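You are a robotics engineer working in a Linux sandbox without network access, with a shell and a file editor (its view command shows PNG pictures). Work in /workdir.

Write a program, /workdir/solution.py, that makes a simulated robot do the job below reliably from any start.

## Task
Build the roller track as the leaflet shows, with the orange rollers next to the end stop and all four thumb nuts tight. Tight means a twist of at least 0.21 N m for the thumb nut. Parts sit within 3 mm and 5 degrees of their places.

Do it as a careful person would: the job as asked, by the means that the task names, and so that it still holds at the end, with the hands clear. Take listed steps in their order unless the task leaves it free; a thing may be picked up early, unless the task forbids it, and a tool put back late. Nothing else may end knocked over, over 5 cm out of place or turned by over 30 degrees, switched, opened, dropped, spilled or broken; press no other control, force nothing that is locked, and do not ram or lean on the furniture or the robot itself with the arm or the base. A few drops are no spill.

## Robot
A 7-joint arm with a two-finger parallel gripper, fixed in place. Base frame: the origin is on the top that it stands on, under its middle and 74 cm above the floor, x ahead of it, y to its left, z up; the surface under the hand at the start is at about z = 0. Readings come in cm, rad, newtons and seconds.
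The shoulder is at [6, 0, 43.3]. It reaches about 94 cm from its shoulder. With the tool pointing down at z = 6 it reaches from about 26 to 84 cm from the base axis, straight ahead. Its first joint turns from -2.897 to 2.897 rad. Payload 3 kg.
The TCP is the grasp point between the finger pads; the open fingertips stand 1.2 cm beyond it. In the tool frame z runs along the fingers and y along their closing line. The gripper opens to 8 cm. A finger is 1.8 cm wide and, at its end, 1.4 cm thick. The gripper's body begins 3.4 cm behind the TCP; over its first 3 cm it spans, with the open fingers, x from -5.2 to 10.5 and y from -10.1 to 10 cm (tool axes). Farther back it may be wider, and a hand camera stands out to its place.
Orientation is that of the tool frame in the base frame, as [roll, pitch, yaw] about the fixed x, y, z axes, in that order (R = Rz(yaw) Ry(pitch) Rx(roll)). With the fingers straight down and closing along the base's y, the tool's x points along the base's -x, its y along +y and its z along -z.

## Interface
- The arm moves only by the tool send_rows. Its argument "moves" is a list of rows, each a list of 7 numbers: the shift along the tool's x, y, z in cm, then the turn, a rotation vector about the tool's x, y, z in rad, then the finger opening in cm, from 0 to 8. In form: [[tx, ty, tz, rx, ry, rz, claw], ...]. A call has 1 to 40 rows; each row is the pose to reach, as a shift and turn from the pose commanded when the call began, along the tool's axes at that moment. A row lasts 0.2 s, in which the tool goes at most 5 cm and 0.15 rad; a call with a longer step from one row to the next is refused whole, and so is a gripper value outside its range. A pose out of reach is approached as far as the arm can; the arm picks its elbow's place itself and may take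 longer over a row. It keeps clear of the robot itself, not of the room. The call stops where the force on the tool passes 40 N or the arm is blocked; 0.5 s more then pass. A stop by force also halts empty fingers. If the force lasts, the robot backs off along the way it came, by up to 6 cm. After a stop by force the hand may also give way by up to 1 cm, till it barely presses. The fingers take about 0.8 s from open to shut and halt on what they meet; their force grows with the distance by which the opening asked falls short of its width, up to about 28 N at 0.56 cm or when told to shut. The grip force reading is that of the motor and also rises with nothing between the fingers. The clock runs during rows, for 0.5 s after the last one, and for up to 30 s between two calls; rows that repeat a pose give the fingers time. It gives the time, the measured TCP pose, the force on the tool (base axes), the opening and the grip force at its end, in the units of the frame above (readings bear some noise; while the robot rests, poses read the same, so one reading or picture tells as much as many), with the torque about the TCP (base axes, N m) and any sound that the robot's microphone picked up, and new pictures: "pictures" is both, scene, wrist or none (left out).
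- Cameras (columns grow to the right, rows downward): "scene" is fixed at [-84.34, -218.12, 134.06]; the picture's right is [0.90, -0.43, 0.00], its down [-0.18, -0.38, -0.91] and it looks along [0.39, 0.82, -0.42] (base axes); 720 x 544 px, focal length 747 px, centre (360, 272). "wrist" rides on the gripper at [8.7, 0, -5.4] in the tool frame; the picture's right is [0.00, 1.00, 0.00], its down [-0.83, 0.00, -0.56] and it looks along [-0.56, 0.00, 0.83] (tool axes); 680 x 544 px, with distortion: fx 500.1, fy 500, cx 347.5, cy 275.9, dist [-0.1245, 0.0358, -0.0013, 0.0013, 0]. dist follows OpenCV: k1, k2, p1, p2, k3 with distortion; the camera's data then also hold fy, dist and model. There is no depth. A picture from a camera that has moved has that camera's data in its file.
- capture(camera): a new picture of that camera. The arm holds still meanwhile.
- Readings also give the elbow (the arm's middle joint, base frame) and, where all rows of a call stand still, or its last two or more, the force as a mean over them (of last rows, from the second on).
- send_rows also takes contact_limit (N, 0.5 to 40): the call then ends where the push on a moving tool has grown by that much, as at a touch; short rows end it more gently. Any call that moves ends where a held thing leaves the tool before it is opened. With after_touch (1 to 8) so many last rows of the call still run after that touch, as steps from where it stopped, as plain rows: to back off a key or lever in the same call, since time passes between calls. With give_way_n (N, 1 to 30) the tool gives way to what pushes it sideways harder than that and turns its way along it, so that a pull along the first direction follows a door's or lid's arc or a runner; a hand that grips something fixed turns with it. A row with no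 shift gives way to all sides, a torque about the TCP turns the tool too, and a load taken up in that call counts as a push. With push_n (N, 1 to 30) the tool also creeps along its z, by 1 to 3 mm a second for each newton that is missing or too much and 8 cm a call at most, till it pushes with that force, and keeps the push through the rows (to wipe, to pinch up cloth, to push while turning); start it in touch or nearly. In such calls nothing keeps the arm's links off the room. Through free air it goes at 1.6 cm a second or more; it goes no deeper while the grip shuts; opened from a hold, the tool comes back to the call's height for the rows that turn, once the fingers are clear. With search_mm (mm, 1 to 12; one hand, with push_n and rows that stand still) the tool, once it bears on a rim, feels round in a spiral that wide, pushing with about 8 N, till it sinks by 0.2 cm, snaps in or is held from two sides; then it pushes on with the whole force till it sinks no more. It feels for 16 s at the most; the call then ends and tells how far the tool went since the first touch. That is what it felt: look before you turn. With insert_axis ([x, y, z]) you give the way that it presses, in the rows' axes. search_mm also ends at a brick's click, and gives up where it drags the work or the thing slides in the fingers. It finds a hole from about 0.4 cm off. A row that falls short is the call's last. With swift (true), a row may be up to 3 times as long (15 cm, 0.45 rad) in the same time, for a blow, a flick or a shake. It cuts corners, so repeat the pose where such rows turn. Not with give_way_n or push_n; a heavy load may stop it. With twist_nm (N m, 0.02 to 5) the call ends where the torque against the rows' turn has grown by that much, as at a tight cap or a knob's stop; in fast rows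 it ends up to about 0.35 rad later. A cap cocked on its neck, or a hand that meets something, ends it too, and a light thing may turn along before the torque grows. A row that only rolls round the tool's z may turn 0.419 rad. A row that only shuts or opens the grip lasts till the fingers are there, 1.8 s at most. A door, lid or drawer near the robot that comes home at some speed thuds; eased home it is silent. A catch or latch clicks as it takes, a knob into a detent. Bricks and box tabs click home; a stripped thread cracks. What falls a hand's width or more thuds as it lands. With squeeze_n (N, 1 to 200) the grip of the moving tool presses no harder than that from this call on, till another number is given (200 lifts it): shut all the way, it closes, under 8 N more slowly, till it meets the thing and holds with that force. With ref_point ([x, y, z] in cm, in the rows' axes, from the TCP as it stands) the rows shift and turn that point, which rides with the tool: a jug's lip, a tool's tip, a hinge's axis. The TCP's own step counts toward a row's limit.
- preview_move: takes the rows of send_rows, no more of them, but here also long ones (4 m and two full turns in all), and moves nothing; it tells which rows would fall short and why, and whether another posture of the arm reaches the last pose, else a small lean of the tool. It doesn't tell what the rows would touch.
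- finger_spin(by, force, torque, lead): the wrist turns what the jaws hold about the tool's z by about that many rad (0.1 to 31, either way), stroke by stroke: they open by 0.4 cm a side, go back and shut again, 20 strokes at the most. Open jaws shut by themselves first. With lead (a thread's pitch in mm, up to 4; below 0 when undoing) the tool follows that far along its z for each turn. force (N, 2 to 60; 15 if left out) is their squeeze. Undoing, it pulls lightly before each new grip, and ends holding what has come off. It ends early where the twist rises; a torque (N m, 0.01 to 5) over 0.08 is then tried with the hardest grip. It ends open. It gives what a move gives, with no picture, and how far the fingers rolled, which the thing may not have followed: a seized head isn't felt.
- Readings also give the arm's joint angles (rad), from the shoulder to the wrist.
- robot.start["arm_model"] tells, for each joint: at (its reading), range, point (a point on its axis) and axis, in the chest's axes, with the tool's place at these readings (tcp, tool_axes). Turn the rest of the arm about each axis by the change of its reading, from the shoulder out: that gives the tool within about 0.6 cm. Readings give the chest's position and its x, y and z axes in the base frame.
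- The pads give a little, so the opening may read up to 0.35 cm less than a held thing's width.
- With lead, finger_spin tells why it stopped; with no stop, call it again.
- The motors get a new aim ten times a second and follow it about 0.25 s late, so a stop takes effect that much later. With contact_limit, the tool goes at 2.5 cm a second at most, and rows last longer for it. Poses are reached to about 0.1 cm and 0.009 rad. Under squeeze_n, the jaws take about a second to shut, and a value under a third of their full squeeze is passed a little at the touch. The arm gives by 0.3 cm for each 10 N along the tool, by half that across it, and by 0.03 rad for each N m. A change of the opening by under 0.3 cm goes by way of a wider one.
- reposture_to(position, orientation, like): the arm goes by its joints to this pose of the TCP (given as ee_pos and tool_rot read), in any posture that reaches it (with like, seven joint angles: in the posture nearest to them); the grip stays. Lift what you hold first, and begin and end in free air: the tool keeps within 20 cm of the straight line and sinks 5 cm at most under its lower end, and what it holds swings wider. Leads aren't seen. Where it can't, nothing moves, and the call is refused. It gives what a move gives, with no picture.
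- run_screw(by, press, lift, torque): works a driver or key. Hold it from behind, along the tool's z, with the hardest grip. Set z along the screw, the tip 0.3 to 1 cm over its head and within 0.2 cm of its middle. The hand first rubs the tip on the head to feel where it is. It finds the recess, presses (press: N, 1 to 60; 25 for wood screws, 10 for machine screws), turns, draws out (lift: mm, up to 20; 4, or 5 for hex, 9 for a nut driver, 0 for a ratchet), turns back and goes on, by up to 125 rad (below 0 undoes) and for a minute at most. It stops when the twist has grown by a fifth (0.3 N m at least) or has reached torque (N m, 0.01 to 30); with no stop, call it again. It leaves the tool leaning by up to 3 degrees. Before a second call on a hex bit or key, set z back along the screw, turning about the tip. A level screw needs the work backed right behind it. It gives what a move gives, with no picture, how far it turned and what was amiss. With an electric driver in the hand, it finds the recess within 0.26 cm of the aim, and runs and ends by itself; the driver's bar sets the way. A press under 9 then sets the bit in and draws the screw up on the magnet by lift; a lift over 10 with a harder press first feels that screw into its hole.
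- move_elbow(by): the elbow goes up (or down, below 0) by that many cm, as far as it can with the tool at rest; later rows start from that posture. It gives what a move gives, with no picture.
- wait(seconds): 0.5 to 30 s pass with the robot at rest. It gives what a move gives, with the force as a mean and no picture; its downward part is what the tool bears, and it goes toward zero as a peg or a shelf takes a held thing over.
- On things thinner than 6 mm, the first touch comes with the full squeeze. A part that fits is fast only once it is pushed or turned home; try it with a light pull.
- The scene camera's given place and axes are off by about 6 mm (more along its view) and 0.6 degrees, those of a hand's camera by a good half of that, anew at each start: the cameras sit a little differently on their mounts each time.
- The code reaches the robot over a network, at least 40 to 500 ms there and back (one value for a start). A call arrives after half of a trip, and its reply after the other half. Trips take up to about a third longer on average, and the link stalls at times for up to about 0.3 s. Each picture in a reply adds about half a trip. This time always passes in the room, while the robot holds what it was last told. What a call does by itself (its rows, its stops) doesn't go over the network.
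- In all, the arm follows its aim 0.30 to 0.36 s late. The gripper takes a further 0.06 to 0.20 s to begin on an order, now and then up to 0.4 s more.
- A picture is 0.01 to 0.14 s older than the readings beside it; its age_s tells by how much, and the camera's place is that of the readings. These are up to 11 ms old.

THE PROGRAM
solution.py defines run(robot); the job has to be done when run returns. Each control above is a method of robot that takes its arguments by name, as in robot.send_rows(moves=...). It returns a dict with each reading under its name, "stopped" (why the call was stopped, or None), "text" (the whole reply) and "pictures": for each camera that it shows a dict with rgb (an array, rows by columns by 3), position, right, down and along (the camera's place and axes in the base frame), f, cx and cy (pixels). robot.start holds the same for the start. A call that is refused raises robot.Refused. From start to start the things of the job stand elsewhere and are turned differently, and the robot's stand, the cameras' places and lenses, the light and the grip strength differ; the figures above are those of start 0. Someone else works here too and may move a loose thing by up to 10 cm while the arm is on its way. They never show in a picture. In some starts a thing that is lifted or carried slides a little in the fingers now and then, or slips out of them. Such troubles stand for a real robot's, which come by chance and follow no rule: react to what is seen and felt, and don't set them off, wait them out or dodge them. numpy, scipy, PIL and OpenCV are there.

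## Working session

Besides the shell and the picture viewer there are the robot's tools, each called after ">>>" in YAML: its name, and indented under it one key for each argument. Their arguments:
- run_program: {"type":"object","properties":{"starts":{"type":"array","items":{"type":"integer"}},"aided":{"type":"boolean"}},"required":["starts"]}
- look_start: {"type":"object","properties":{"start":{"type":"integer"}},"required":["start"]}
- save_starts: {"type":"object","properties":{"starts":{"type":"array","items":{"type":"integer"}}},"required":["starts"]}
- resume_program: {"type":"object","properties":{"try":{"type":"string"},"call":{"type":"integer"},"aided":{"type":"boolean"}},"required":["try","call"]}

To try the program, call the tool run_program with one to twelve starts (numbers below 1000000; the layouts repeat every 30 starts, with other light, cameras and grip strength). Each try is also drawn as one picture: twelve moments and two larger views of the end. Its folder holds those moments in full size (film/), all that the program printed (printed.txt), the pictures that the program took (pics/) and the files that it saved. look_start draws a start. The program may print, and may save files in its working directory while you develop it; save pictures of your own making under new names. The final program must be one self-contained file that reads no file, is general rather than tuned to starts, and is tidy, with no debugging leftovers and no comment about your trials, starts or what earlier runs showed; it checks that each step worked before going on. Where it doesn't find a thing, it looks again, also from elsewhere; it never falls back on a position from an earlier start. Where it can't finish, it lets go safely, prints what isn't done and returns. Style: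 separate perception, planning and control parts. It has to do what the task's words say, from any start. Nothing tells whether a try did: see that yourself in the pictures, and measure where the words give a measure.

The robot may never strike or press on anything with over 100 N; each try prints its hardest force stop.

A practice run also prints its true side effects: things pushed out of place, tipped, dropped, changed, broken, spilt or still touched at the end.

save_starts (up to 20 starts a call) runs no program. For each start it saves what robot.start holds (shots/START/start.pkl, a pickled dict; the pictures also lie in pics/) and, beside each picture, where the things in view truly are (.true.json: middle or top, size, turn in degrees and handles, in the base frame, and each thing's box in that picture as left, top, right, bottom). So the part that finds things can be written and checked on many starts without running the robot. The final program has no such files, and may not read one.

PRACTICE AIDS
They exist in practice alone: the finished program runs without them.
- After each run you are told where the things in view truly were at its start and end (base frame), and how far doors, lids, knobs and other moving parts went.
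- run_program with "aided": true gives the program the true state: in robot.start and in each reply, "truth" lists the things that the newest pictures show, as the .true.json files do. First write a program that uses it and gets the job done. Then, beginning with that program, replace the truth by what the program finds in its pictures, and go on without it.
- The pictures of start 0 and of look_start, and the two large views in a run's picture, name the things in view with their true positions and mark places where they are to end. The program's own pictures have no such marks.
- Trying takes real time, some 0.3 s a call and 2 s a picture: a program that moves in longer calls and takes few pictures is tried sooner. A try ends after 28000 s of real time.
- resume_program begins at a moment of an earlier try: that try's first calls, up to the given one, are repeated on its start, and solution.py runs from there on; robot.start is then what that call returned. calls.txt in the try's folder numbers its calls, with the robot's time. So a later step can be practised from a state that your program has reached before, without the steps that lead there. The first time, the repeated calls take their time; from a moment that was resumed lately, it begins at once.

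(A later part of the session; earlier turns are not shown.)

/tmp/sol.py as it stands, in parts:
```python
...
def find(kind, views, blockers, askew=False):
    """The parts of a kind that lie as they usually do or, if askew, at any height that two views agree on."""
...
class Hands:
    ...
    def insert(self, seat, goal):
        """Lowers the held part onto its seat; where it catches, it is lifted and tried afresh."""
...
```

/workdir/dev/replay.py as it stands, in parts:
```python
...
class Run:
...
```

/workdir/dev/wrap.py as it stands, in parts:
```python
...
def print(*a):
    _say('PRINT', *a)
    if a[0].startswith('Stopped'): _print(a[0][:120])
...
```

```bash
cd /workdir; cat src/50_arm.py src/30_kin.py; cat dev/replay.py dev/stuck.py
```

```text
# =============================================================================
# Control: moving the arm
# =============================================================================

class Slipped(Trouble):
    """The held part has left the fingers."""


class OutOfReach(Trouble):
    def __init__(self, pose):
        super().__init__("the arm does not reach a pose")
        self.pose = pose


def pose_of(reply):
    pose = shift(*reply["ee_pos"])
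    pose[:3, :3] = Rotation.from_euler("xyz", reply["tool_rot"]).as_matrix()
    return pose


def eased_path(first, second, stride, swing):
    """Poses along a straight way that begins and ends at half speed."""
    step = step_between(first, second)
    count = int(np.ceil(max(np.linalg.norm(step[:3]) / stride, np.linalg.norm(step[3:]) / swing, 1)))
    return [first @ nudge(step * min(k + 0.5, count) / count) for k in range(count + 1)]


class Arm:
    """The robot's controls in track coordinates. Every call checks that a held part is still there."""
    MOST_ROWS = 40

    def __init__(self, robot, calibration):
        self.robot, self.calibration, self.state = robot, calibration, robot.start
        self.mount = inverse(pose_of(self.state)) @ camera_pose(self.state["pictures"]["wrist"])
        self.kinematics = Kinematics(robot.start)
        self.opening, self.load = 8.0, None
        self._command = pose_of(self.state)

    @property
    def base(self):
        return self.calibration.base @ shift(*self.calibration.tool_offset)

    @property
    def pose(self):
        return self.base @ pose_of(self.state)

    @property
    def aim(self):
        """The pose that the robot's rows count from: what it was last told, corrected by the readings."""
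        return self.base @ self._command

    @property
    def joints(self):
        return np.array(self.state["joint angles"])

    @property
    def gap(self):
        return self.state["finger_gap"]

    @property
    def twist(self):
        """The torque with which the tool turns something about its own z axis."""
        return -float(np.dot(self.state["torque"], pose_of(self.state)[:3, 2]))

    def _call(self, control, aim, **arguments):
        """Runs a control that should end at the aim, and tells whether it was stopped."""
        try:
            self.state = control(**arguments)
        except self.robot.Refused as refusal:
            raise OutOfReach(aim) from refusal
        stopped = bool(self.state["stopped"])
        lag = step_between(aim, self.pose)
        followed = not stopped and "push_n" not in arguments and is_small(lag, 0.3, 0.03)
        self._command = inverse(self.base) @ aim @ nudge(lag * (0.5 if followed else 1.0))
        if self.load and (self.gap < 0.6 * self.load.width - 0.1 or "left the tool" in self.state["text"]):
            kind, self.load = self.load, None
            raise Slipped(f"the {kind.name} slipped out of the fingers")
        return stopped

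    def _send(self, steps, **options):
        rows = [[*map(float, step), float(self.opening)] for step in steps]
        return self._call(self.robot.send_rows, self.aim @ nudge(steps[-1]), moves=rows, **options)

    def through(self, poses, **options):
        """Moves through poses that lie a row apart, and tells whether that was stopped."""
        for first in range(0, len(poses), self.MOST_ROWS):
            if self._send([step_between(self.aim, pose) for pose in poses[first:first + self.MOST_ROWS]], **options):
                return True
        return False

    def move(self, goal):
        """Goes straight to a pose through free air."""
        if is_small(step_between(self.aim, goal), 0.02, 0.002):
            return
        pace = 0.7 if self.load else 1.0
        stopped = self.through(eased_path(self.aim, goal, 3.5 * pace, 0.13 * pace))
        if stopped or not is_small(step_between(self.pose, goal), 0.8, 0.05):
            raise OutOfReach(goal)

    def swing(self, goal, posture, splits=3):
        """Goes by the joints to a posture; where the robot finds no way there, in two halves."""
        told = inverse(self.base) @ goal
        try:
            stopped = self._call(self.robot.reposture_to, goal, position=told[:3, 3].tolist(), like=posture.tolist(),
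                                 orientation=Rotation.from_matrix(told[:3, :3]).as_euler("xyz").tolist())
        except OutOfReach:
            if not splits:
                raise
            middle = (self.joints + posture) / 2
            self.swing(self.kinematics.forward(middle[None])[0][0], middle, splits - 1)
            self.swing(goal, posture, splits - 1)
        else:
            if stopped:
                raise OutOfReach(goal)

    def travel(self, route, opening=None):
        """Takes a route; an empty hand ends with the given opening, and is no wider on the way."""
        if not self.load:
            self.open_to(min(opening, self.opening))
        for leg in route.legs:
            if leg.posture is None:
                self.move(leg.pose)
            else:
                self.swing(leg.pose, leg.posture)
        if not self.load:
            self.open_to(opening)

    def settle(self, goal):
        """Goes to a pose, and takes out what the readings show of an error."""
        self.move(goal)
        for _ in range(3):
            if is_small(step_between(self.pose, goal), 0.09, 0.006):
                return
            self.through([goal])
        if not is_small(step_between(self.pose, goal), 0.3, 0.025):
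            raise OutOfReach(goal)

    def retreat(self, length):
        """Draws the tool back along its own axis, as far as that goes."""
        if length > 0:
            self.through(eased_path(self.aim, self.aim @ shift(z=-length), 2.0, 0.1))

    def creep(self, poses, limit):
        """Goes slowly through some poses, and tells whether a touch ended that."""
        return self.through(poses, contact_limit=limit)

    def press(self, force):
        """Goes down in small steps until the tool bears with this force, and tells whether it does."""
        for _ in range(8):
            if self.state["force"][2] > force:
                return True
            self.through([raised(self.aim, -0.1)])
        return False

    def rub(self, corners, push, stride):
        """Moves through some corners while the tool keeps pushing along its z axis."""
        return self.through(along(self.aim, corners, stride), push_n=push)

    def feel_for_hole(self):
        return self._send([np.zeros(6)] * 5, push_n=8.0, search_mm=4.0)

    def roll(self, angle, pace=0.32, lead=0.0, **options):
        """Turns about the tool's z axis, going forward by the lead for each whole turn."""
        angles = np.linspace(0, angle, int(np.ceil(abs(angle) / pace)) + 1)[1:]
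        return self._send([np.array([0, 0, lead * share / (2 * np.pi), 0, 0, share]) for share in angles], **options)

    def rest(self):
        self._call(self.robot.wait, self.aim, seconds=0.5)

    def open_to(self, opening):
        self.load = None
        for _ in range(2):
            if abs(opening - self.opening) > 0.01 or abs(opening - self.gap) > 0.3:
                self.opening = opening
                self._send([np.zeros(6)])

    def grip(self, kind, squeeze=200.0):
        """Shuts the fingers, and tells whether they hold something as wide as this kind of part."""
        self.opening = 0.0
        self._send([np.zeros(6)] * 2, squeeze_n=squeeze)
        self.load = kind if -0.4 < self.gap - kind.width < 0.3 else None
        return self.load is not None

    def look(self):
        picture = self.robot.capture(camera="wrist")["pictures"]["wrist"]
        return View(picture, pose_of(self.state), self.gap, self.calibration)

# =============================================================================
# Planning: the arm's postures
# =============================================================================

class Kinematics:
    """Forward and inverse kinematics, for many postures at a time."""

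    def __init__(self, start):
        model = start["arm_model"]
        chest = shift(*start["chest position"])
        chest[:3, :3] = np.array(start["chest axes"]).T
        self.rest = np.array(model["at"])
        self.low, self.high = np.array(model["range"]).T
        self.points = apply(chest, model["point"])
        axes = np.array(model["axis"]) @ chest[:3, :3].T
        self.axes = axes / np.linalg.norm(axes, axis=1, keepdims=True)
        self.crosses = np.array([np.cross(np.eye(3), axis) for axis in self.axes])
        tool = shift(*model["tcp"])
        tool[:3, :3] = Rotation.from_matrix(np.array(model["tool_axes"]).T).as_matrix()
        self.tool = chest @ tool
        self.base = np.eye(4)

    def forward(self, joints):
        """Tool poses, and a point on and the direction of each joint's axis."""
        angles = (joints - self.rest)[:, :, None, None]
        turns = np.eye(3) + np.sin(angles) * self.crosses + (1 - np.cos(angles)) * (self.crosses @ self.crosses)
        links = np.tile(np.eye(4), (len(joints), 7, 1, 1))
        links[:, :, :3, :3] = turns
        links[:, :, :3, 3] = self.points - np.einsum("njab,jb->nja", turns, self.points)
        links[:, 0] = self.base @ links[:, 0]
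        for joint in range(1, 7):
            links[:, joint] = links[:, joint - 1] @ links[:, joint]
        points = np.einsum("njab,jb->nja", links[:, :, :3, :3], self.points) + links[:, :, :3, 3]
        return links[:, 6] @ self.tool, points, np.einsum("njab,jb->nja", links[:, :, :3, :3], self.axes)

    def solve(self, goals, joints, rounds=12, tidy=False):
        """Joint angles for the goals, found from those given, and which of them arrive."""
        lever = 30.0
        for count in range(rounds, -1, -1):
            tools, points, axes = self.forward(joints)
            rotations = Rotation.from_matrix(goals[:, :3, :3] @ tools[:, :3, :3].transpose(0, 2, 1))
            errors = np.hstack([(goals[:, :3, 3] - tools[:, :3, 3]) / lever, rotations.as_rotvec()])
            arrived = np.abs(errors).max(1) < 1e-3
            if count == 0 or (arrived.all() and not tidy):
                return joints, arrived
            jacobians = np.concatenate([np.cross(axes, tools[:, None, :3, 3] - points) / lever, axes], 2)
            inverses = jacobians @ np.linalg.inv(jacobians.transpose(0, 2, 1) @ jacobians + 1e-4 * np.eye(6))
            steps = np.einsum("nja,na->nj", inverses, errors)
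            if tidy and count > 5:
                wish = self._comfort_step(joints)
                steps += wish - np.einsum("nja,nka,nk->nj", inverses, jacobians, wish)
            steps /= np.maximum(1.0, np.abs(steps).max(1, keepdims=True) / 0.4)
            joints = np.clip(joints + steps, self.low, self.high)

    def _comfort_step(self, joints):
        """Leads away from the joints' ends and keeps the elbow upright."""
        wish = np.clip(self.low + 0.45 - joints, 0, None) - np.clip(joints - self.high + 0.45, 0, None)
        wish[:, 2] -= 0.3 * joints[:, 2]
        return wish

    def slack(self, joints):
        """How far the tightest joint is from its end."""
        return np.minimum(joints - self.low, self.high - joints).min(-1)

    def is_tidy(self, joints):
        """Whether the elbow is about upright and the wrist not turned over."""
        return abs(joints[2]) < 1.0 and abs(joints[4]) < 1.3

    def postures(self, goal, near):
        """The different postures that reach a pose, the most comfortable first."""
        x, y, _ = apply(inverse(self.base), goal[:3, 3]) - self.points[0]
        seeds = [[np.arctan2(y, x), 0.5, 0.0, 2.2, wrist, 0.5, roll]
                 for wrist in (0.0, -2.3, 2.3) for roll in (-2.8, -0.8, 1.2)]
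        joints, arrived = self.solve(np.tile(goal, (len(seeds) + 1, 1, 1)), np.vstack([near, seeds]), 30, True)
        found = []
        for posture in sorted(joints[arrived & (self.slack(joints) > 0.08)], key=lambda q: self.effort(q, near)):
            if all(np.abs(posture - other).max() > 0.4 for other in found):
                found.append(posture)
        return found

    def effort(self, joints, near):
        return (0.15 * np.abs(joints - near).max() + 0.4 * abs(joints[2]) + 0.1 * abs(joints[4])
                + 4 * max(0.0, 0.35 - self.slack(joints)))

    def follow(self, joints, path):
        """The postures along a path of tool poses, or None if the arm cannot keep to it."""
        result = []
        for goal in path:
            found, arrived = self.solve(goal[None], joints[None])
            if not arrived[0] or self.slack(found[0]) < 0.04 or np.abs(found[0] - joints).max() > 0.35:
                return None
            joints = found[0]
            result.append(joints)
        return np.array(result)

import sys; sys.path.insert(0,'/workdir/dev')
from data import *
KINDS={k.name:k for k in (STEEL_ROLLER,ORANGE_ROLLER,STOP,BAR,NUT,LEAFLET)}
KINDS.update({'slant nut':NUT_ASLANT,'edge nut':NUT_ON_EDGE,'head nut':NUT_ON_HEAD,'flat stop':FLAT_STOP,'upended stop':UPENDED_STOP})
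def thing(s): return None if s is None else Thing(KINDS[s[0]],s[1],s[2])
class Run:
    def __init__(s,name):
        s.dir=glob.glob('/workdir/runs/*'+name)[-1] if not name.startswith('/') else name
        s.dir=sorted(glob.glob('/workdir/runs/*'+name))[-1] if not name.startswith('/') else name
        D=pickle.load(open(s.dir+'/log.pkl','rb')); s.log=D['log']; s.start=D['start']
        s.pics={l['n']:l for l in s.log if l['tag']=='pic'}; s.snaps=[l for l in s.log if 'cal' in l]
        s.files=sorted(f for f in glob.glob(s.dir+'/pics/*wrist.png') if not os.path.basename(f).startswith('000')); s.files.sort(key=lambda f:int(os.path.basename(f).split('_')[0]))
        s.cal=Calibration(*s.snaps[-1]['cal']); s.base=s.cal.base@shift(*s.cal.tool_offset)
    def view(s,n):
        l=s.pics[n]; pic=dict(l['meta']); pic['rgb']=cv2.imread(s.files[n-1])[:,:,::-1]
        return View(pic,l['reading'],l['gap'],s.cal)
    def snap(s,n): return [x for x in s.snaps if x['pics']<n][-1]
    def bench(s,sn):
        b=Bench(s.cal,True,sn['ends'],thing(sn['leaflet']),fixtures=list(sn['fixtures']),loose=[thing(t) for t in sn['loose']]); b.seats=seats_in_order(-1); b.holder=sn.get('holder',next((t[1] for t in sn.get('delivered',[]) if t[0]=='end stop'),None)); b.cradles=sn.get('cradles') or [t[1] for x in s.snaps if x['tag']=='survey' for t in x['loose'] if 'roller' in t[0]]; b.leaflet_home=sn.get('home')
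        b.built={x:thing(sn['built'][x.name]) for x in b.seats if x.name in sn['built']}; return b
    def planner(s,sn):
        K=Kinematics(s.start); K.base=s.base; return Planner(K,s.bench(sn),sn['joints'],sn['aim'])
    def truth(s,n,key=''):
        return [(t['name'],apply(s.base,t['centre']).round(2),t['yaw']) for t in s.pics[n]['truth'] or [] if key in t['name']]
    def calls(s,a,b):
        for l in s.log:
            if l['tag']=='call' and a<=l['call']<=b:
                o=l['o']; print(l['call'],l['name'],{k:(np.round(v[0],2).tolist(),v[1]) if k=='moves' else v for k,v in l['kw'].items() if k not in('like','position','orientation')},apply(s.base,o['ee_pos']).round(2),'F',o['force'],'T',o['torque'],'gap',o['finger_gap'],o['stopped'])
    def show(s,n,things=None,**k):
        v=s.view(n); sn=s.snap(n)
        if things is None:
            things=[thing(sn['thing'])] if sn['tag']=='again' and sn['pics']==n-1 else [Thing(KINDS[sn['kind']],v.tool@sn['before'])] if sn['tag']=='held' and sn['pics']==n-1 else []
        return draw(v,things,**k)
"""replans the 'cannot get at' moments: RUNS"""
import sys; sys.path.insert(0,'/workdir/dev')
from replay import *
KN={v:k for k,v in KINDS.items()}
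def cases(pats,what='cannot get at'):
    for d in sum((sorted(glob.glob('/workdir/runs/'+a)) for a in pats),[]):
        try: R=Run(d)
        except Exception: continue
        seen=set()
        for i,sn in enumerate(R.snaps):
            if sn['tag']=='trouble' and what in sn['what']:
                adv=[x for x in R.snaps[:i] if x['tag']=='advance'][-1]; P=R.planner(adv); seat=[s for s in P.bench.seats if s.name==adv['seat']][0]
                T=P.bench.of_kind(seat.kind); key=(seat.kind.name,len(T),tuple(np.round(T[0].place/3)))
                if key in seen: continue
                seen.add(key); yield d[-11:],R,P,seat,T
def desc(t): return '%s%s y%.2f t%s'%(KN[t.kind],t.place.round(1),heading(t.pose),t.pose[2,:2].round(2))
if __name__=='__main__':
    for name,R,P,seat,T in cases(sys.argv[1:]):
        t0=time.time(); s=P.next_step(T,seat)
        print(name,[desc(t) for t in T],'->',None if s is None else ('drag',(s.end-s.touch)[:3,3].round(1)) if isinstance(s,Drag) else (s.seat.name,step_between(s.thing.pose@turn(x=np.pi),s.grip.pose).round(2),s.grip.opening),'%.0fs'%(time.time()-t0),flush=True)
```

```bash
cd /workdir; cat src/25_find.py
```

```text
# =============================================================================
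# Perception: finding the frame and the parts
# =============================================================================

FRAME_CHROMA = np.array([-0.36, -0.34])
CAMERA_LEEWAY = (0.4, 0.4, 0.4, 0.008, 0.008, 0.008)
TABLE_X, TABLE_Y = (-46.0, 22.0), (-58.0, 64.0)


def frame_shape(x, y):
    x, y = np.abs(x), np.abs(y)
    rails = (x > RAIL_INNER) & (x < RAIL_OUTER) & (y < RAIL_LENGTH / 2)
    return [rails | ((x < 7) & (y > 16) & (y < 19)), ((x < 5.5) & (y < 14)) | ((x > 11.5) & (x < 13) & (y < 24)),
            (x > 6) & (x < 11) & (y > 24.5) & (y < 27)]


def strip_shape(length, width, flanks, ends):
    """A strip, the two bands beside it and the two patches past its ends."""
    def shape(x, y):
        beside = [(np.abs(x) < length / 2) & (side * y > flanks[0]) & (side * y < flanks[1]) for side in (-1, 1)]
        beyond = [(np.abs(y) < width / 2) & (side * x > ends[0]) & (side * x < ends[1]) for side in (-1, 1)]
        return [(np.abs(x) < length / 2) & (np.abs(y) < width / 2), *beside, *beyond]
    return shape


def nut_shape(x, y):
    radius = np.hypot(x, y)
    ring = (radius > 1.9) & (radius < 2.5)
    return [radius < 1.1, *[ring & (way > 1.3) for way in (x, -x, y, -y)]]


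def half_turn(step):
    return np.radians(np.arange(-90, 90, step))


def spot_frame(views):
    """The rough pose of the frame in the views' coordinates, or None."""
    plan = Plan(views, (-10, 85), (-75, 75), 3.0, cell=0.5)
    for pose in plan.search("blue", frame_shape, 29, half_turn(3), 0.15, 3):
        yaw = heading(pose) + (np.pi if pose[:2, 0] @ pose[:2, 3] < 0 else 0.0)
        frame = fit(FRAME, level(*pose[:2, 3], 0.0, yaw), views, (1, 1, 0, 0, 0, 0.05), 16)
        if frame.support > 0.25:
            return frame.pose
    return None


def calibrate(views):
    """Moves the origin onto the frame, and corrects the camera's mount and colours by it."""
    calibration = views[0].calibration
    tops = np.array([[side * 9.2, y, RAIL_TOP] for side in (-1, 1) for y in np.linspace(-14, 14, 15)])
    chromas = [sample(view.chroma(), view.project(tops)[None])[0, view.shows(tops)] for view in views]
    calibration.cast = np.median(np.vstack(chromas), 0) - FRAME_CHROMA
    frame = Thing(FRAME, np.eye(4))
    for reach in (24, 5):
        frame = fit(FRAME, frame.pose, views, (1, 1, 0.1, 0, 0, 0.02), reach, camera_leeway=CAMERA_LEEWAY)
    calibration.base = inverse(frame.pose) @ calibration.base

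    # The camera's reported place is the tool's reading plus the mount plus a small fixed offset.
    slopes = np.vstack([np.hstack([view.reading[:3, :3], np.eye(3)]) for view in views] + [0.3 * np.eye(6)[3:]])
    gaps = np.concatenate([view.told[:3, 3] - view.reading[:3, 3] for view in views] + [NOTHING])
    calibration.tool_offset = np.linalg.lstsq(slopes, gaps, rcond=None)[0][3:]
    return frame.support


def slot_end(views):
    """The end of the frame (-1 or 1 along y) that has the deep slot for the stop."""
    def darkness(end):
        across = [[side * 7.8, end * (SLOT + step), RAIL_TOP] for side in (-1, 1) for step in (-1.0, 0.0, 1.0)]
        points = np.array(across).reshape(2, 3, 3)
        lights = np.vstack([sample(view.cue("light"), view.project(points))[view.shows(points).all(1)] for view in views])
        return np.mean(lights @ [0.5, -1.0, 0.5]) if len(lights) else 0.0
    return max((-1, 1), key=darkness)


def distinct(things):
    """The best supported things, without those found twice; in doubt, a part stands upright."""
    result = []
    for thing in sorted(things, key=lambda thing: 0.05 * bool(thing.kind.fallen_from) - thing.support):
        if all(np.linalg.norm(thing.place - other.place) > 0.8 * max(thing.kind.width, 2.2) for other in result):
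            result.append(thing)
    return result


@dataclass(frozen=True)
class Looks:
    """How a kind of part is searched for, and what support a fit needs: new, known, and to be beyond doubt."""
    cues: tuple
    shape: callable
    radius: float
    yaws: np.ndarray
    usual_height: float
    leeway: tuple
    steps: list
    reach: int
    support: tuple


def roller_looks(cue):
    return Looks((cue,), strip_shape(12, 1.4, (1.7, 2.4), (7.3, 8)), 8.2, half_turn(3), 2.35,
                 (0.5, 0.5, 0.08, 0, 0, 0.05), either_way(0, 0.4) + either_way(5, 0.06), 8, (0.52, 0.5, 0.72))


LOOKS = {
    STEEL_ROLLER: roller_looks("steel"),
    ORANGE_ROLLER: roller_looks("orange"),
    STOP: Looks(("red",), strip_shape(15, 1.0, (4.5, 5.5), (10, 12)), 13, half_turn(4), 4.33,
                (1, 1, 0.04, 0.03, 0.004, 0.1), either_way(1, 1.0), 20, (0.65, 0.55, 0.88)),
    BAR: Looks(("yellow",), strip_shape(39, 1.6, (1.9, 2.8), (20.7, 22.5)), 23, half_turn(2), 0.85,
               (1, 1, 0.05, 0, 0, 0.1), either_way(0, 1.2), 14, (0.68, 0.6, 0.88)),
    # A nut is darker than the table or, where it lies in deep shadow, at least greyer.
    NUT: Looks(("black", "grey"), nut_shape, 2.6, np.zeros(1), 0.75, (0.5, 0.5, 0.05, 0, 0, 0), [], 8, (0.7, 0.55, 0.85)),
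    NUT_ON_HEAD: Looks(("black", "grey"), nut_shape, 2.6, np.zeros(1), 0.75, (0.5, 0.5, 0.05, 0, 0, 0), [], 8, (0.7, 0.55, 0.85)),
    NUT_ASLANT: Looks(("black", "grey"), nut_shape, 2.6, np.zeros(1), 1.1, (0.5, 0.5, 0.05, 0, 0, 0.5),
                      [k * np.pi / 3 * np.eye(6)[5] for k in range(1, 6)], 8, (0.7, 0.55, 0.85)),
    NUT_ON_EDGE: Looks(("black", "grey"), strip_shape(1.0, 2.4, (1.9, 2.5), (1.6, 2.2)), 2.6, half_turn(15), 1.3,
                       (0.5, 0.5, 0.05, 0, 0, 0.3), [np.pi * np.eye(6)[5]], 8, (0.7, 0.55, 0.85)),
    FLAT_STOP: Looks(("red",), strip_shape(15, 6, (4.5, 5.5), (9.2, 10.5)), 12, half_turn(4), 0.25,
                     (1, 1, 0.05, 0, 0, 0.1), either_way(1, 1.0), 14, (0.65, 0.55, 0.88)),
    UPENDED_STOP: Looks(("red",), strip_shape(6, 1.0, (4.5, 5.5), (6, 8)), 10, half_turn(6), 8.88,
                        (1, 1, 0.04, 0.02, 0.004, 0.1), either_way(1, 1.0), 20, (0.65, 0.55, 0.88)),
}
ASKEW = np.array([0, 0, 1.0, 0.1, 0.1, 0])


def is_askew(thing):
    """Whether a part lies tilted, or higher or lower than parts of its kind usually do."""
    return thing.pose[2, 2] < 0.999 or abs(thing.place[2] - LOOKS[thing.kind].usual_height) > 0.3


def is_certain(thing):
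    return thing.support > LOOKS[thing.kind].support[2]


def shade(roller, cue, views, percentile=50):
    """The value of a cue along the middle of a roller; -inf if that is out of sight."""
    points = apply(roller.pose, [[x, 0, 0] for x in np.linspace(-5, 5, 11)])
    shades = [value for view in views for value in sample(view.cue(cue), view.project(points)[None])[0, view.shows(points)]]
    return np.percentile(shades, percentile) if shades else -np.inf


def refit(thing, views, blockers, known=True, extra_leeway=0.0):
    """The thing as the views show it near its known pose, or None if it is not there."""
    kind, looks = thing.kind, LOOKS[thing.kind]
    views = [view.suited_to(thing.place) for view in views]
    found = best_fit(kind.from_close_by() if known else kind, thing.pose, looks.steps, views,
                     np.add(looks.leeway, extra_leeway), looks.reach, blockers)
    found.kind = kind
    if found.support < looks.support[known] or found.pose[2, 2] < 0.7:
        return None
    return None if kind in ROLLERS and (shade(found, "orange", views) > 0.9) != (kind is ORANGE_ROLLER) else found


def find(kind, views, blockers, askew=False):
    """The parts of a kind that lie as they usually do or, if askew, at any height that two views agree on."""
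    looks, found = LOOKS[kind], []
    for height in np.arange(kind.height / 2, 8.0, 1.6) if askew else [looks.usual_height]:
        plan = Plan(views, TABLE_X, TABLE_Y, height + 0.3 * kind.height / 2, 0.4 if looks.radius > 9 else 0.25, blockers)
        for cue in looks.cues:
            for spot in plan.search(cue, looks.shape, looks.radius, looks.yaws, 0.15, int(6 + 50 / looks.radius)):
                rough = Thing(kind, level(*spot[:2, 3], height, heading(spot)))
                found.append(refit(rough, views, blockers, False, ASKEW * askew))
    return [thing for thing in found if thing and sum(view.covers(thing, blockers) > 0.3 for view in views) > askew]


def find_on_rollers(kind, rollers, views, blockers):
    """The rollers of a kind that lie in the hollow between two others, which is dark when it is empty."""
    found = []
    for pair in itertools.combinations(rollers, 2):
        half_gap = distance(*(roller.pose for roller in pair)) / 2
        if half_gap < 1.8 * ROLLER_RADIUS:
            place = (pair[0].place + pair[1].place) / 2 + UP * np.sqrt(4 * ROLLER_RADIUS ** 2 - half_gap ** 2)
            rough = Thing(kind, level(*place, heading(pair[0].pose)))
            bright = kind is ORANGE_ROLLER or (shade(rough, "steel", views, 25)
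                                               > max(shade(roller, "steel", views, 25) for roller in pair) - 0.3)
            fitted = refit(rough, views, blockers) if bright else None
            if fitted:
                found.append(Thing(kind, rough.pose @ shift(step_between(rough.pose, fitted.pose)[0]), fitted.support + 0.1))
    return found


def find_held(kind, held, view, blockers):
    """A part's pose in the tool's axes, where it may have slid or tipped between the pads; or None."""
    shape, focus = kind.from_close_by(held), apply(view.tool, [4, 0, 0])
    coarse, fine = view.suited_to(focus), view.suited_to(focus, 55)
    slides = itertools.product((0, -0.6, 0.6), np.arange(-0.5, min(kind.height / 2, 4) + 0.6, 0.5),
                               (0, -0.08, 0.08, -0.18, 0.18), (0, -0.04, 0.04))
    best, best_score = None, 0.62
    for x, z, pitch, twist in sorted(slides, key=lambda slide: np.abs(slide) @ (2, 1, 8, 50)):
        if kind.upright is NUT and (x or pitch or twist):
            continue
        leeway = (0.08, 0.05, 0.3, 0, 0, 0) if kind.upright is NUT else (0.3, 0.03, 0.3, abs(twist), 0.05, 0.003 + abs(twist))
        rough = fit(shape, view.tool @ shift(x, 0, z) @ turn(0, pitch, twist), [coarse], leeway, 10, blockers)
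        if rough.support > 0.6:
            found = fit(shape, rough.pose, [fine], leeway, 5, blockers)
            score = found.support - 0.04 * np.abs(step_between(view.tool, found.pose)) @ (1, 1, 1, 8, 8, 8)
            if score > best_score:
                best, best_score = inverse(view.tool) @ found.pose @ held, score
        if best_score > 0.78:
            break
    if best is not None and kind in (STOP, UPENDED_STOP):
        # Seen edge-on, the plate shows only a large slide for certain; the pads keep it square.
        return held if is_small(step_between(held, best), 0.45, 0.06) else in_hand(np.eye(4), best)
    return best


def find_leaflet(views, blockers):
    """Tries places behind the frame for one where the white sheet ends at both of its sides."""
    probes = np.array([[share * LEAFLET_RUN, side * (LEAFLET_WIDTH / 2 + step), share * LEAFLET_HEIGHT]
                       for step in (-1.0, 1.0) for side in (-1, 1) for share in np.linspace(0.1, 0.9, 7)])
    poses = np.array([level(x, y, 0.0, yaw) for x in np.arange(RAIL_OUTER - 0.5, 26, 1.2)
                      for y in np.arange(-25, 25, 0.7) for yaw in np.radians(np.arange(-12, 13, 4))])
    points = np.einsum("nab,kb->nka", poses[:, :3, :3], probes) + poses[:, None, :3, 3]
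    scores = np.zeros(len(poses))
    for view in views:
        inner, outer = np.split(sample(view.cue("steel"), view.project(points)), 2, axis=1)
        scores += np.sum(np.clip(inner - outer, -0.3, 0.4) * np.logical_and(*np.split(view.shows(points), 2, axis=1)), 1)
    leaflet = best_fit(LEAFLET, poses[scores.argmax()], either_way(5, 0.05), views, (1.5, 1.0, 0.0, 0.0, 0.0, 0.08), 16, blockers)
    return leaflet if leaflet.support > 0.6 else None


def table_ends(views):
    """How far the table's colour is seen to go on at both ends of the track."""
    plan = Plan(views, (-22, 6), (-80, 80), 0.0, cell=0.5)
    warmth = plan.image("warm")
    along = plan.origin[1] + plan.cell * np.arange(len(warmth))
    usual = np.median(warmth[plan.seen & (np.abs(along) < 45)[:, None]])
    table = np.mean(plan.seen & (np.abs(warmth - usual) < 0.35), 1) > 0.2
    return [side * np.min(side * along[~table & (side * along > 48)], initial=80) for side in (-1, 1)]
```

```bash
cd /workdir; diff /tmp/src_028/35_route.py src/35_route.py; cat dev/wrap.py | head -120; cat dev/f1.py; cat dev/mk.sh; ls runs | tail -15
```

```text
47,50c47,51
<         """Whether the forearm and the wrist, taken as a row of balls, keep clear."""
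<         points = self.kinematics.forward(postures[::2])[1]
<         balls = [shift(*(share * elbow + (1 - share) * wrist))
<                  for elbow, wrist in points[:, [3, 5]] for share in (0.0, 0.25, 0.5)]
---
>         """Whether the forearm, which bulges to one side of the wrist, keeps clear; it is taken as a few balls."""
>         _, points, axes = self.kinematics.forward(postures[::-2])
>         balls = [shift(*(share * elbow + (1 - share) * wrist + bulge * axis))
>                  for elbow, wrist, axis in zip(points[:, 3], points[:, 5], axes[:, 5])
>                  for share, bulge in ((0.0, 0.0), (0.0, 6.5), (0.25, 5.0), (0.5, 0.0))]


# ---- development wrapper (not part of the final program) ----
import pickle, traceback, time as _time
_LOG = []; _run = run; _OUT = open('trace.txt', 'w'); _J = {}
def _say(*a):
    arm = _J['job'].arm
    _OUT.write('[%4.0f c%d] ' % (arm.state['t'], _J['calls']) + ' '.join(str(x) for x in a) + '\n'); _OUT.flush()
_print = print
def print(*a):
    _say('PRINT', *a)
    if a[0].startswith('Stopped'): _print(a[0][:120])
def _r(v, n=2): return np.round(np.asarray(v, float), n).tolist()
_KN = {NUT_ASLANT: 'slant nut', NUT_ON_EDGE: 'edge nut', NUT_ON_HEAD: 'head nut', FLAT_STOP: 'flat stop', UPENDED_STOP: 'upended stop'}
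_N = lambda k: _KN.get(k, k.name)
def _ser(t): return None if t is None else (_N(t.kind), t.pose.copy(), t.support)
def _snap(tag, **kw):
    j = _J['job']; b = j.bench; c = b.calibration
    _LOG.append(dict(tag=tag, t=j.arm.state['t'], call=_J['calls'], pics=_J['pics'], cal=(c.base.copy(), c.camera.copy(), c.tool_offset.copy(), c.cast.copy()),
                     loose=[_ser(t) for t in b.loose], built={s.name: _ser(t) for s, t in b.built.items()}, leaflet=_ser(b.leaflet), fixtures=list(b.fixtures), holder=b.holder, cradles=list(b.cradles), home=b.leaflet_home, ends=b.ends,
                     joints=j.arm.joints, aim=j.arm.aim, pose=j.arm.pose, held=j.hands.held, **kw))
class _Spy:
    def __init__(s, robot): s._r = robot; s.start = robot.start; s.Refused = robot.Refused
    def __getattr__(s, name):
        f = getattr(s._r, name)
        def g(**kw):
            _J['calls'] += 1
            try: o = f(**kw)
            except s.Refused as e:
                _say('  REFUSED', name, str(e)[:300], _r(_J['job'].arm.joints), _r(kw.get('like', 0))); _snap('refused', kw=kw); raise
            if name == 'capture':
                _J['pics'] += 1; _J['truth'] = o.get('truth')
                arm = _J['job'].arm
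                _LOG.append(dict(tag='pic', n=_J['pics'], call=_J['calls'], reading=pose_of(arm.state), gap=arm.gap, truth=o.get('truth'), meta={k: v for k, v in o['pictures'][kw['camera']].items() if k != 'rgb'}))
            else:
                _LOG.append(dict(tag='call', name=name, call=_J['calls'], kw={k: (v[-1:] + [len(v)] if k == 'moves' else v) for k, v in kw.items()}, o={k: v for k, v in o.items() if k not in ('pictures', 'truth')}))
                if o['stopped'] and not any(k in kw for k in ('contact_limit', 'twist_nm', 'push_n')): _say('  STOP', name, o['stopped'])
                if 'thud' in o['text'] or 'crack' in o['text']: _say('  SOUND', o['text'][-200:])
            return o
        return g
def _true(kind, place):
    T = _J.get('truth')
    if not T: return ''
    key = {'steel roller': 'steel', 'orange roller': 'brake', 'end stop': 'stop', 'guide bar': 'bar', 'thumb nut': 'nut', 'leaflet': 'leaflet'}[kind.name]
    c = [(apply(_J['job'].arm.base, t['centre']), t.get('tilt', 0)) for t in T if key in t['name']]
    if not c: return ' (no truth)'
    p, tilt = min(c, key=lambda p: np.linalg.norm(p[0] - place))
    return ' err %s' % _r(place - p) + (' TILT %d' % tilt if tilt > 4 and kind not in ROLLERS else '')
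def _wrap(cls, name, before=None, after=None):
    f = getattr(cls, name)
    def g(self, *a, **k):
        if before: before(self, *a, **k)
        try: r = f(self, *a, **k)
        except Trouble as e:
            if not getattr(e, 'said', 0): e.said = 1; _say('  !!', name, type(e).__name__, e); _snap('trouble', what=str(e))
            raise
        if after: after(self, r, *a, **k)
        return r
    setattr(cls, name, g)
_D = lambda t: '%s %s y%.2f s%.2f' % (_N(t.kind)[:7], _r(t.place), heading(t.pose), t.support) + (' tilt %s' % _r(t.pose[2, :2]) if t.pose[2, 2] < .999 else '')
_wrap(Scout, 'survey', after=lambda s, r: (_snap('survey'), _say('survey', [_D(t) for t in s.bench.loose], 'ends', _r(s.bench.ends), 'cam', _r(step_between(np.eye(4), s.bench.calibration.camera), 3))))
_wrap(Scout, 'find_leaflet', after=lambda s, r: _say('leaflet', _D(s.bench.leaflet)))
_wrap(Scout, 'search', before=lambda s, *a: any(map(s.bench.missing, PARTS)) and (_snap('search'), _say('search', [k.name for k in PARTS if s.bench.missing(k)], a and _r(a[0]))))
_wrap(Bench, 'add', after=lambda s, r, t: _say('  add', _D(t), _true(t.kind, t.place) if len(s.built) or _J.get('dropped') else ''))
_wrap(Job, '_advance', before=lambda s, seat: (_snap('advance', seat=seat.name), _say('ADVANCE', seat.name)))
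_wrap(Hands, 'take', before=lambda s, t: _say(' take', _D(t.thing), 'grip', _r(step_between(t.thing.pose @ turn(x=np.pi), t.grip.pose)), t.grip.opening, '->', t.seat.name))
_wrap(Hands, 'drag', before=lambda s, d: _say(' drag', _D(d.thing), _r(d.touch[:3, 3]), _r(d.end[:3, 3] - d.touch[:3, 3])))
_wrap(Arm, 'grip', after=lambda s, r, k, *a: (k is not NUT or s.pose[2, 3] < 7 or not r) and _say('  grip', r, s.gap, s.state['finger_force'], _r(s.pose[:3, 3])))
_wrap(Arm, 'creep', after=lambda s, r, g, *a: _say('  creep', r, 'left', _r(g[-1][:3, 3] - s.pose[:3, 3]), 'F', s.state['force'], 'T', s.state['torque']))
_wrap(Arm, 'press', after=lambda s, r, *a: _say('  press', r, s.state['force']))
_wrap(Arm, 'rub', after=lambda s, r, *a: _say('  rub', r, _r(s.pose[:3, 3]), 'F', s.state['force']))
_wrap(Arm, 'feel_for_hole', after=lambda s, r: _say('  hole', r, _r((s.pose @ _J['job'].hands.held)[:3, 3]), 'F', s.state['force'], s.state['stopped']))
_wrap(Arm, 'roll', after=lambda s, r, a, *b, **k: a > 0 and _say('  roll %.2f' % a, r, 'z %.2f' % s.pose[2, 3], 'tw %.2f' % s.twist, 'F', s.state['force'], 'q7 %.2f' % s.joints[6]))
_wrap(Arm, 'swing', after=lambda s, r, g, q, *a: np.abs(q - s.joints).max() > .2 and _say('  swing off by', _r(q - s.joints)))
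_wrap(Arm, 'move', after=lambda s, r, g: distance(s.pose, g) > .4 and _say('  move off by', _r(step_between(g, s.pose))))
for _n in ('insert', 'carry', 'start_nut', 'tighten_nut', 'push_leaflet', 'bring'): _wrap(Hands, _n)
_wrap(Arm, 'settle', after=lambda s, r, g: distance(s.pose, g) > .12 and _say('  settle off by', _r(step_between(g, s.pose), 3)))
_wrap(Hands, 'carry', after=lambda s, r, seat: r is None and (_snap('trouble', what='no clear way'), _say('  !! no clear way')))
_wrap(Arm, 'travel', before=lambda s, r, *a: any(l.posture is not None for l in r.legs) and _say('  steer', ''.join('-' if l.posture is None else 's' for l in r.legs), _r(s.joints, 1), _r(r.joints, 1)))
_wrap(Hands, '_put_back', before=lambda s: _say(' PUT BACK'))
_wrap(Scout, 'inspect', after=lambda s, r: _say('INSPECT', [x.name for x in r]))
_wrap(Hands, 'let_go', before=lambda s: _say('  let go at', _r(s.part[:3, 3])))
def _confirms(self, seat, views, _f=Scout.confirms):
    _J['fits'] = []; _snap('confirm', seat=seat.name); r = _f(self, seat, views); fits = _J['fits']
    if len(views) == 1 or len(fits) > 1 or not r:
        _say('  confirm', seat.name, r, 'p%d' % _J['pics'], [(_r(step_between(self.bench.built[seat].pose, f.pose)), round(f.support, 2)) for f in fits], _true(seat.kind, seat.pose[:3, 3]))
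    return r
Scout.confirms = _confirms
_refit, _find_held = refit, find_held
def _look_again(self, thing, *a, _f=Scout.look_again):
    before = thing.pose; _snap('again', thing=_ser(thing)); r = _f(self, thing, *a)
    _say('  again', r, 'p%d' % _J['pics'], 'd', _r(step_between(before, thing.pose)[[0, 1, 2, 4, 5]], 2), 's%.2f' % _J.get('sup', 0), _true(thing.kind, thing.place)); return r
Scout.look_again = _look_again
def _best_fit(*a, _f=best_fit, **k):
    r = _f(*a, **k); _J['sup'] = r.support; _J.setdefault('fits', []).append(r); return r
best_fit = _best_fit
def _held(self, kind, held, _f=Scout.look_at_held):
    _snap('held', kind=_N(kind), before=held); r = _f(self, kind, held)
    if r is None: _say('  held NOT SEEN p%d' % _J['pics']); return r
    _say('  held', 'p%d' % _J['pics'], 'd', _r(step_between(held, r)[[0, 1, 2, 4]], 3), _true(kind, (self.arm.pose @ r)[:3, 3])); return r
Scout.look_at_held = _held
_init = Job.__init__
def _job_init(self, robot): _J['job'] = self; _init(self, robot)
Job.__init__ = _job_init
def run(robot):
    _J.update(calls=0, pics=0); t0 = _time.time()
    try: _run(_Spy(robot))
    except BaseException: _OUT.write(traceback.format_exc()); _print(traceback.format_exc()[-200:])
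    finally:
        j = _J['job']; _snap('end'); _OUT.flush()
        _print('built %d, t %.0f, real %.0f, cpu %.0f' % (len(j.bench.built), j.arm.state['t'], _time.time() - t0, _time.process_time()))
        pickle.dump(dict(log=_LOG, start={k: v for k, v in robot.start.items() if k not in ('pictures',)}), open('log.pkl', 'wb'))
import sys; sys.path.insert(0,'/workdir/dev')
from replay import *
for d in sorted(sum([glob.glob('/workdir/runs/'+p) for p in sys.argv[1:]],[])):
    try: r=Run(d)
    except Exception: continue
    for l in r.log:
        if l['tag']=='call' and l['o']['stopped'] and ('limit at' in l['o']['stopped'] or 'block' in l['o']['stopped']):
            print(d[-11:],l['call'],l['name'],{k:(np.round(v[0],2).tolist(),v[1]) if k=='moves' else v for k,v in l['kw'].items() if k not in('like','position','orientation')},apply(r.base,l['o']['ee_pos']).round(1),l['o']['force'],l['o']['stopped'][11:70],np.round(l['o']['joint angles'],1))
#!/bin/sh
cd /workdir
cat src/*.py > solution.py
[ "$1" = final ] || cat dev/wrap.py $1 >> solution.py
python -c "import ast;ast.parse(open('solution.py').read())" && python -m pyflakes solution.py 2>/dev/null | head
030_start202
030_start206
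030_start208
031_start303
031_start305
031_start307
031_start310
031_start311
031_start312
031_start313
031_start315
031_start316
031_start317
031_start318
031_start319
```

```bash
cd /workdir; head -c 2500 runs/031_start313/trace.txt; echo; python dev/f1.py '031_*'; python - <<'E'
import sys; sys.path.insert(0,'/workdir/dev')
from replay import *
for d in sorted(glob.glob('/workdir/runs/031_*')):
    r=Run(d)
    for l in r.log:
        if l['tag']=='call' and 'lean' in l['o']['text'] and 'small lean' not in l['o']['text']:
            t=l['o']['text']; i=t.find('lean'); print(d[-3:],l['call'],l['name'],t[max(0,i-80):i+80].replace('\n',' '))
E
```

```text
[   6 c3]   steer -s- [0.9, -0.3, -0.8, 2.1, -0.1, 1.9, 0.2] [-0.6, 0.0, -0.0, 2.2, -0.3, 1.5, -0.4]
[  11 c4]   swing off by [-0.23, -0.0, 0.23, 0.0, 0.0, 0.0, 0.0]
[  31 c18] leaflet leaflet [11.31, 2.84, 0.0] y-0.04 s1.00
[  31 c18]   steer -s- [0.2, -0.2, 0.2, 2.4, 0.1, 1.2, 0.3] [1.4, 0.5, -0.5, 2.4, 0.7, 0.4, 1.8]
[  80 c38] leaflet leaflet [10.95, 2.82, 0.0] y-0.05 s1.00
[  80 c38]   add steel r [0.51, 31.94, 2.36] y-0.00 s0.82 
[  80 c38]   add steel r [0.51, 27.68, 2.36] y-0.00 s0.81 
[  80 c38]   add steel r [0.51, -28.76, 2.34] y0.00 s0.78 
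[  80 c38]   add steel r [0.5, 36.46, 2.33] y0.00 s0.75 
[  80 c38]   add steel r [0.51, 45.25, 2.35] y0.00 s0.74 
[  80 c38]   add steel r [0.51, -41.87, 2.35] y-0.00 s0.68 
[  80 c38]   add steel r [0.5, -37.51, 2.31] y-0.01 s0.67 
[  80 c38]   add orange  [0.5, 40.72, 2.36] y0.00 s0.81 
[  80 c38]   add orange  [0.49, -33.27, 2.35] y-0.00 s0.79 
[  80 c38]   add end sto [-14.49, -34.0, 4.33] y-1.57 s0.93 
[  80 c38]   add guide b [-22.41, 4.23, 0.84] y1.52 s0.97 
[  80 c38]   add guide b [-13.56, -2.76, 0.89] y-1.45 s0.97 
[  80 c38]   add thumb n [-22.34, 29.09, 0.76] y0.00 s0.96 
[  80 c38]   add thumb n [-12.51, 46.59, 0.75] y0.00 s0.95 
[  80 c38]   add thumb n [-14.69, 24.5, 0.76] y0.00 s0.91 
[  80 c38] search ['thumb nut'] ()
[ 162 c52]   add edge nu [-5.46, -39.81, 2.52] y-1.75 s0.78 tilt [0.04, -0.0] 
[ 162 c52] survey ['steel r [0.51, 31.94, 2.36] y-0.00 s0.82', 'steel r [0.51, 27.68, 2.36] y-0.00 s0.81', 'steel r [0.51, -28.76, 2.34] y0.00 s0.78', 'steel r [0.5, 36.46, 2.33] y0.00 s0.75', 'steel r [0.51, 45.25, 2.35] y0.00 s0.74', 'steel r [0.51, -41.87, 2.35] y-0.00 s0.68', 'steel r [0.5, -37.51, 2.31] y-0.01 s0.67', 'orange  [0.5, 40.72, 2.36] y0.00 s0.81', 'orange  [0.49, -33.27, 2.35] y-0.00 s0.79', 'end sto [-14.49, -34.0, 4.33] y-1.57 s0.93', 'guide b [-22.41, 4.23, 0.84] y1.52 s0.97', 'guide b [-13.56, -2.76, 0.89] y-1.45 s0.97', 'thumb n [-22.34, 29.09, 0.76] y0.00 s0.96', 'thumb n [-12.51, 46.59, 0.75] y0.00 s0.95', 'thumb n [-14.69, 24.5, 0.76] y0.00 s0.91', 'edge nu [-5.46, -39.81, 2.52] y-1.75 s0.78 tilt [0.04, -0.0]'] ends [-60.5, 60.0] cam [0.034, 0.055, -0.485, 0.001, -0.004, 0.002]
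[ 162 c52] ADVANCE steel roller in notch 1
[ 162 c52]  take steel r [0.51, 45.25, 2.35] y0.00 s0.74 grip [-0.0, -0.1, -0.1, 0.0, 0.0, -3.14] 3.1 -> steel roller in notch 1
[ 172 c55]   again True p25 d [-0.0, 0.0, -0.0, 0.0, -0.0] s0.91 
[ 176 c56]   creep False left [-0.17, -0.1, -0.07] F [1.1, 0.7, -
31_start315 377 send_rows {'moves': ([-0.54, 8.97, -0.42, 0.0, 0.0, 0.0, 0.0], 30), 'contact_limit': 20.0} [-24.3  15.9   3.2] [0.0, 0.2, 0.2] row 8: the force on the tool passed its limit at 40 N (the  [ 0.   0.7  0.4  2.8 -0.1  0.3  0.5]
31_start315 490 send_rows {'moves': ([-2.52, -1.63, -0.0, 0.0, 0.0, 0.0, 0.0], 10), 'contact_limit': 20.0} [-23.7  32.6   3.1] [-0.6, -0.1, 3.1] row 8: the force on the tool passed its limit at 40 N (the  [ 1.2  0.7  0.1  2.7  0.2 -0.2 -1. ]
```

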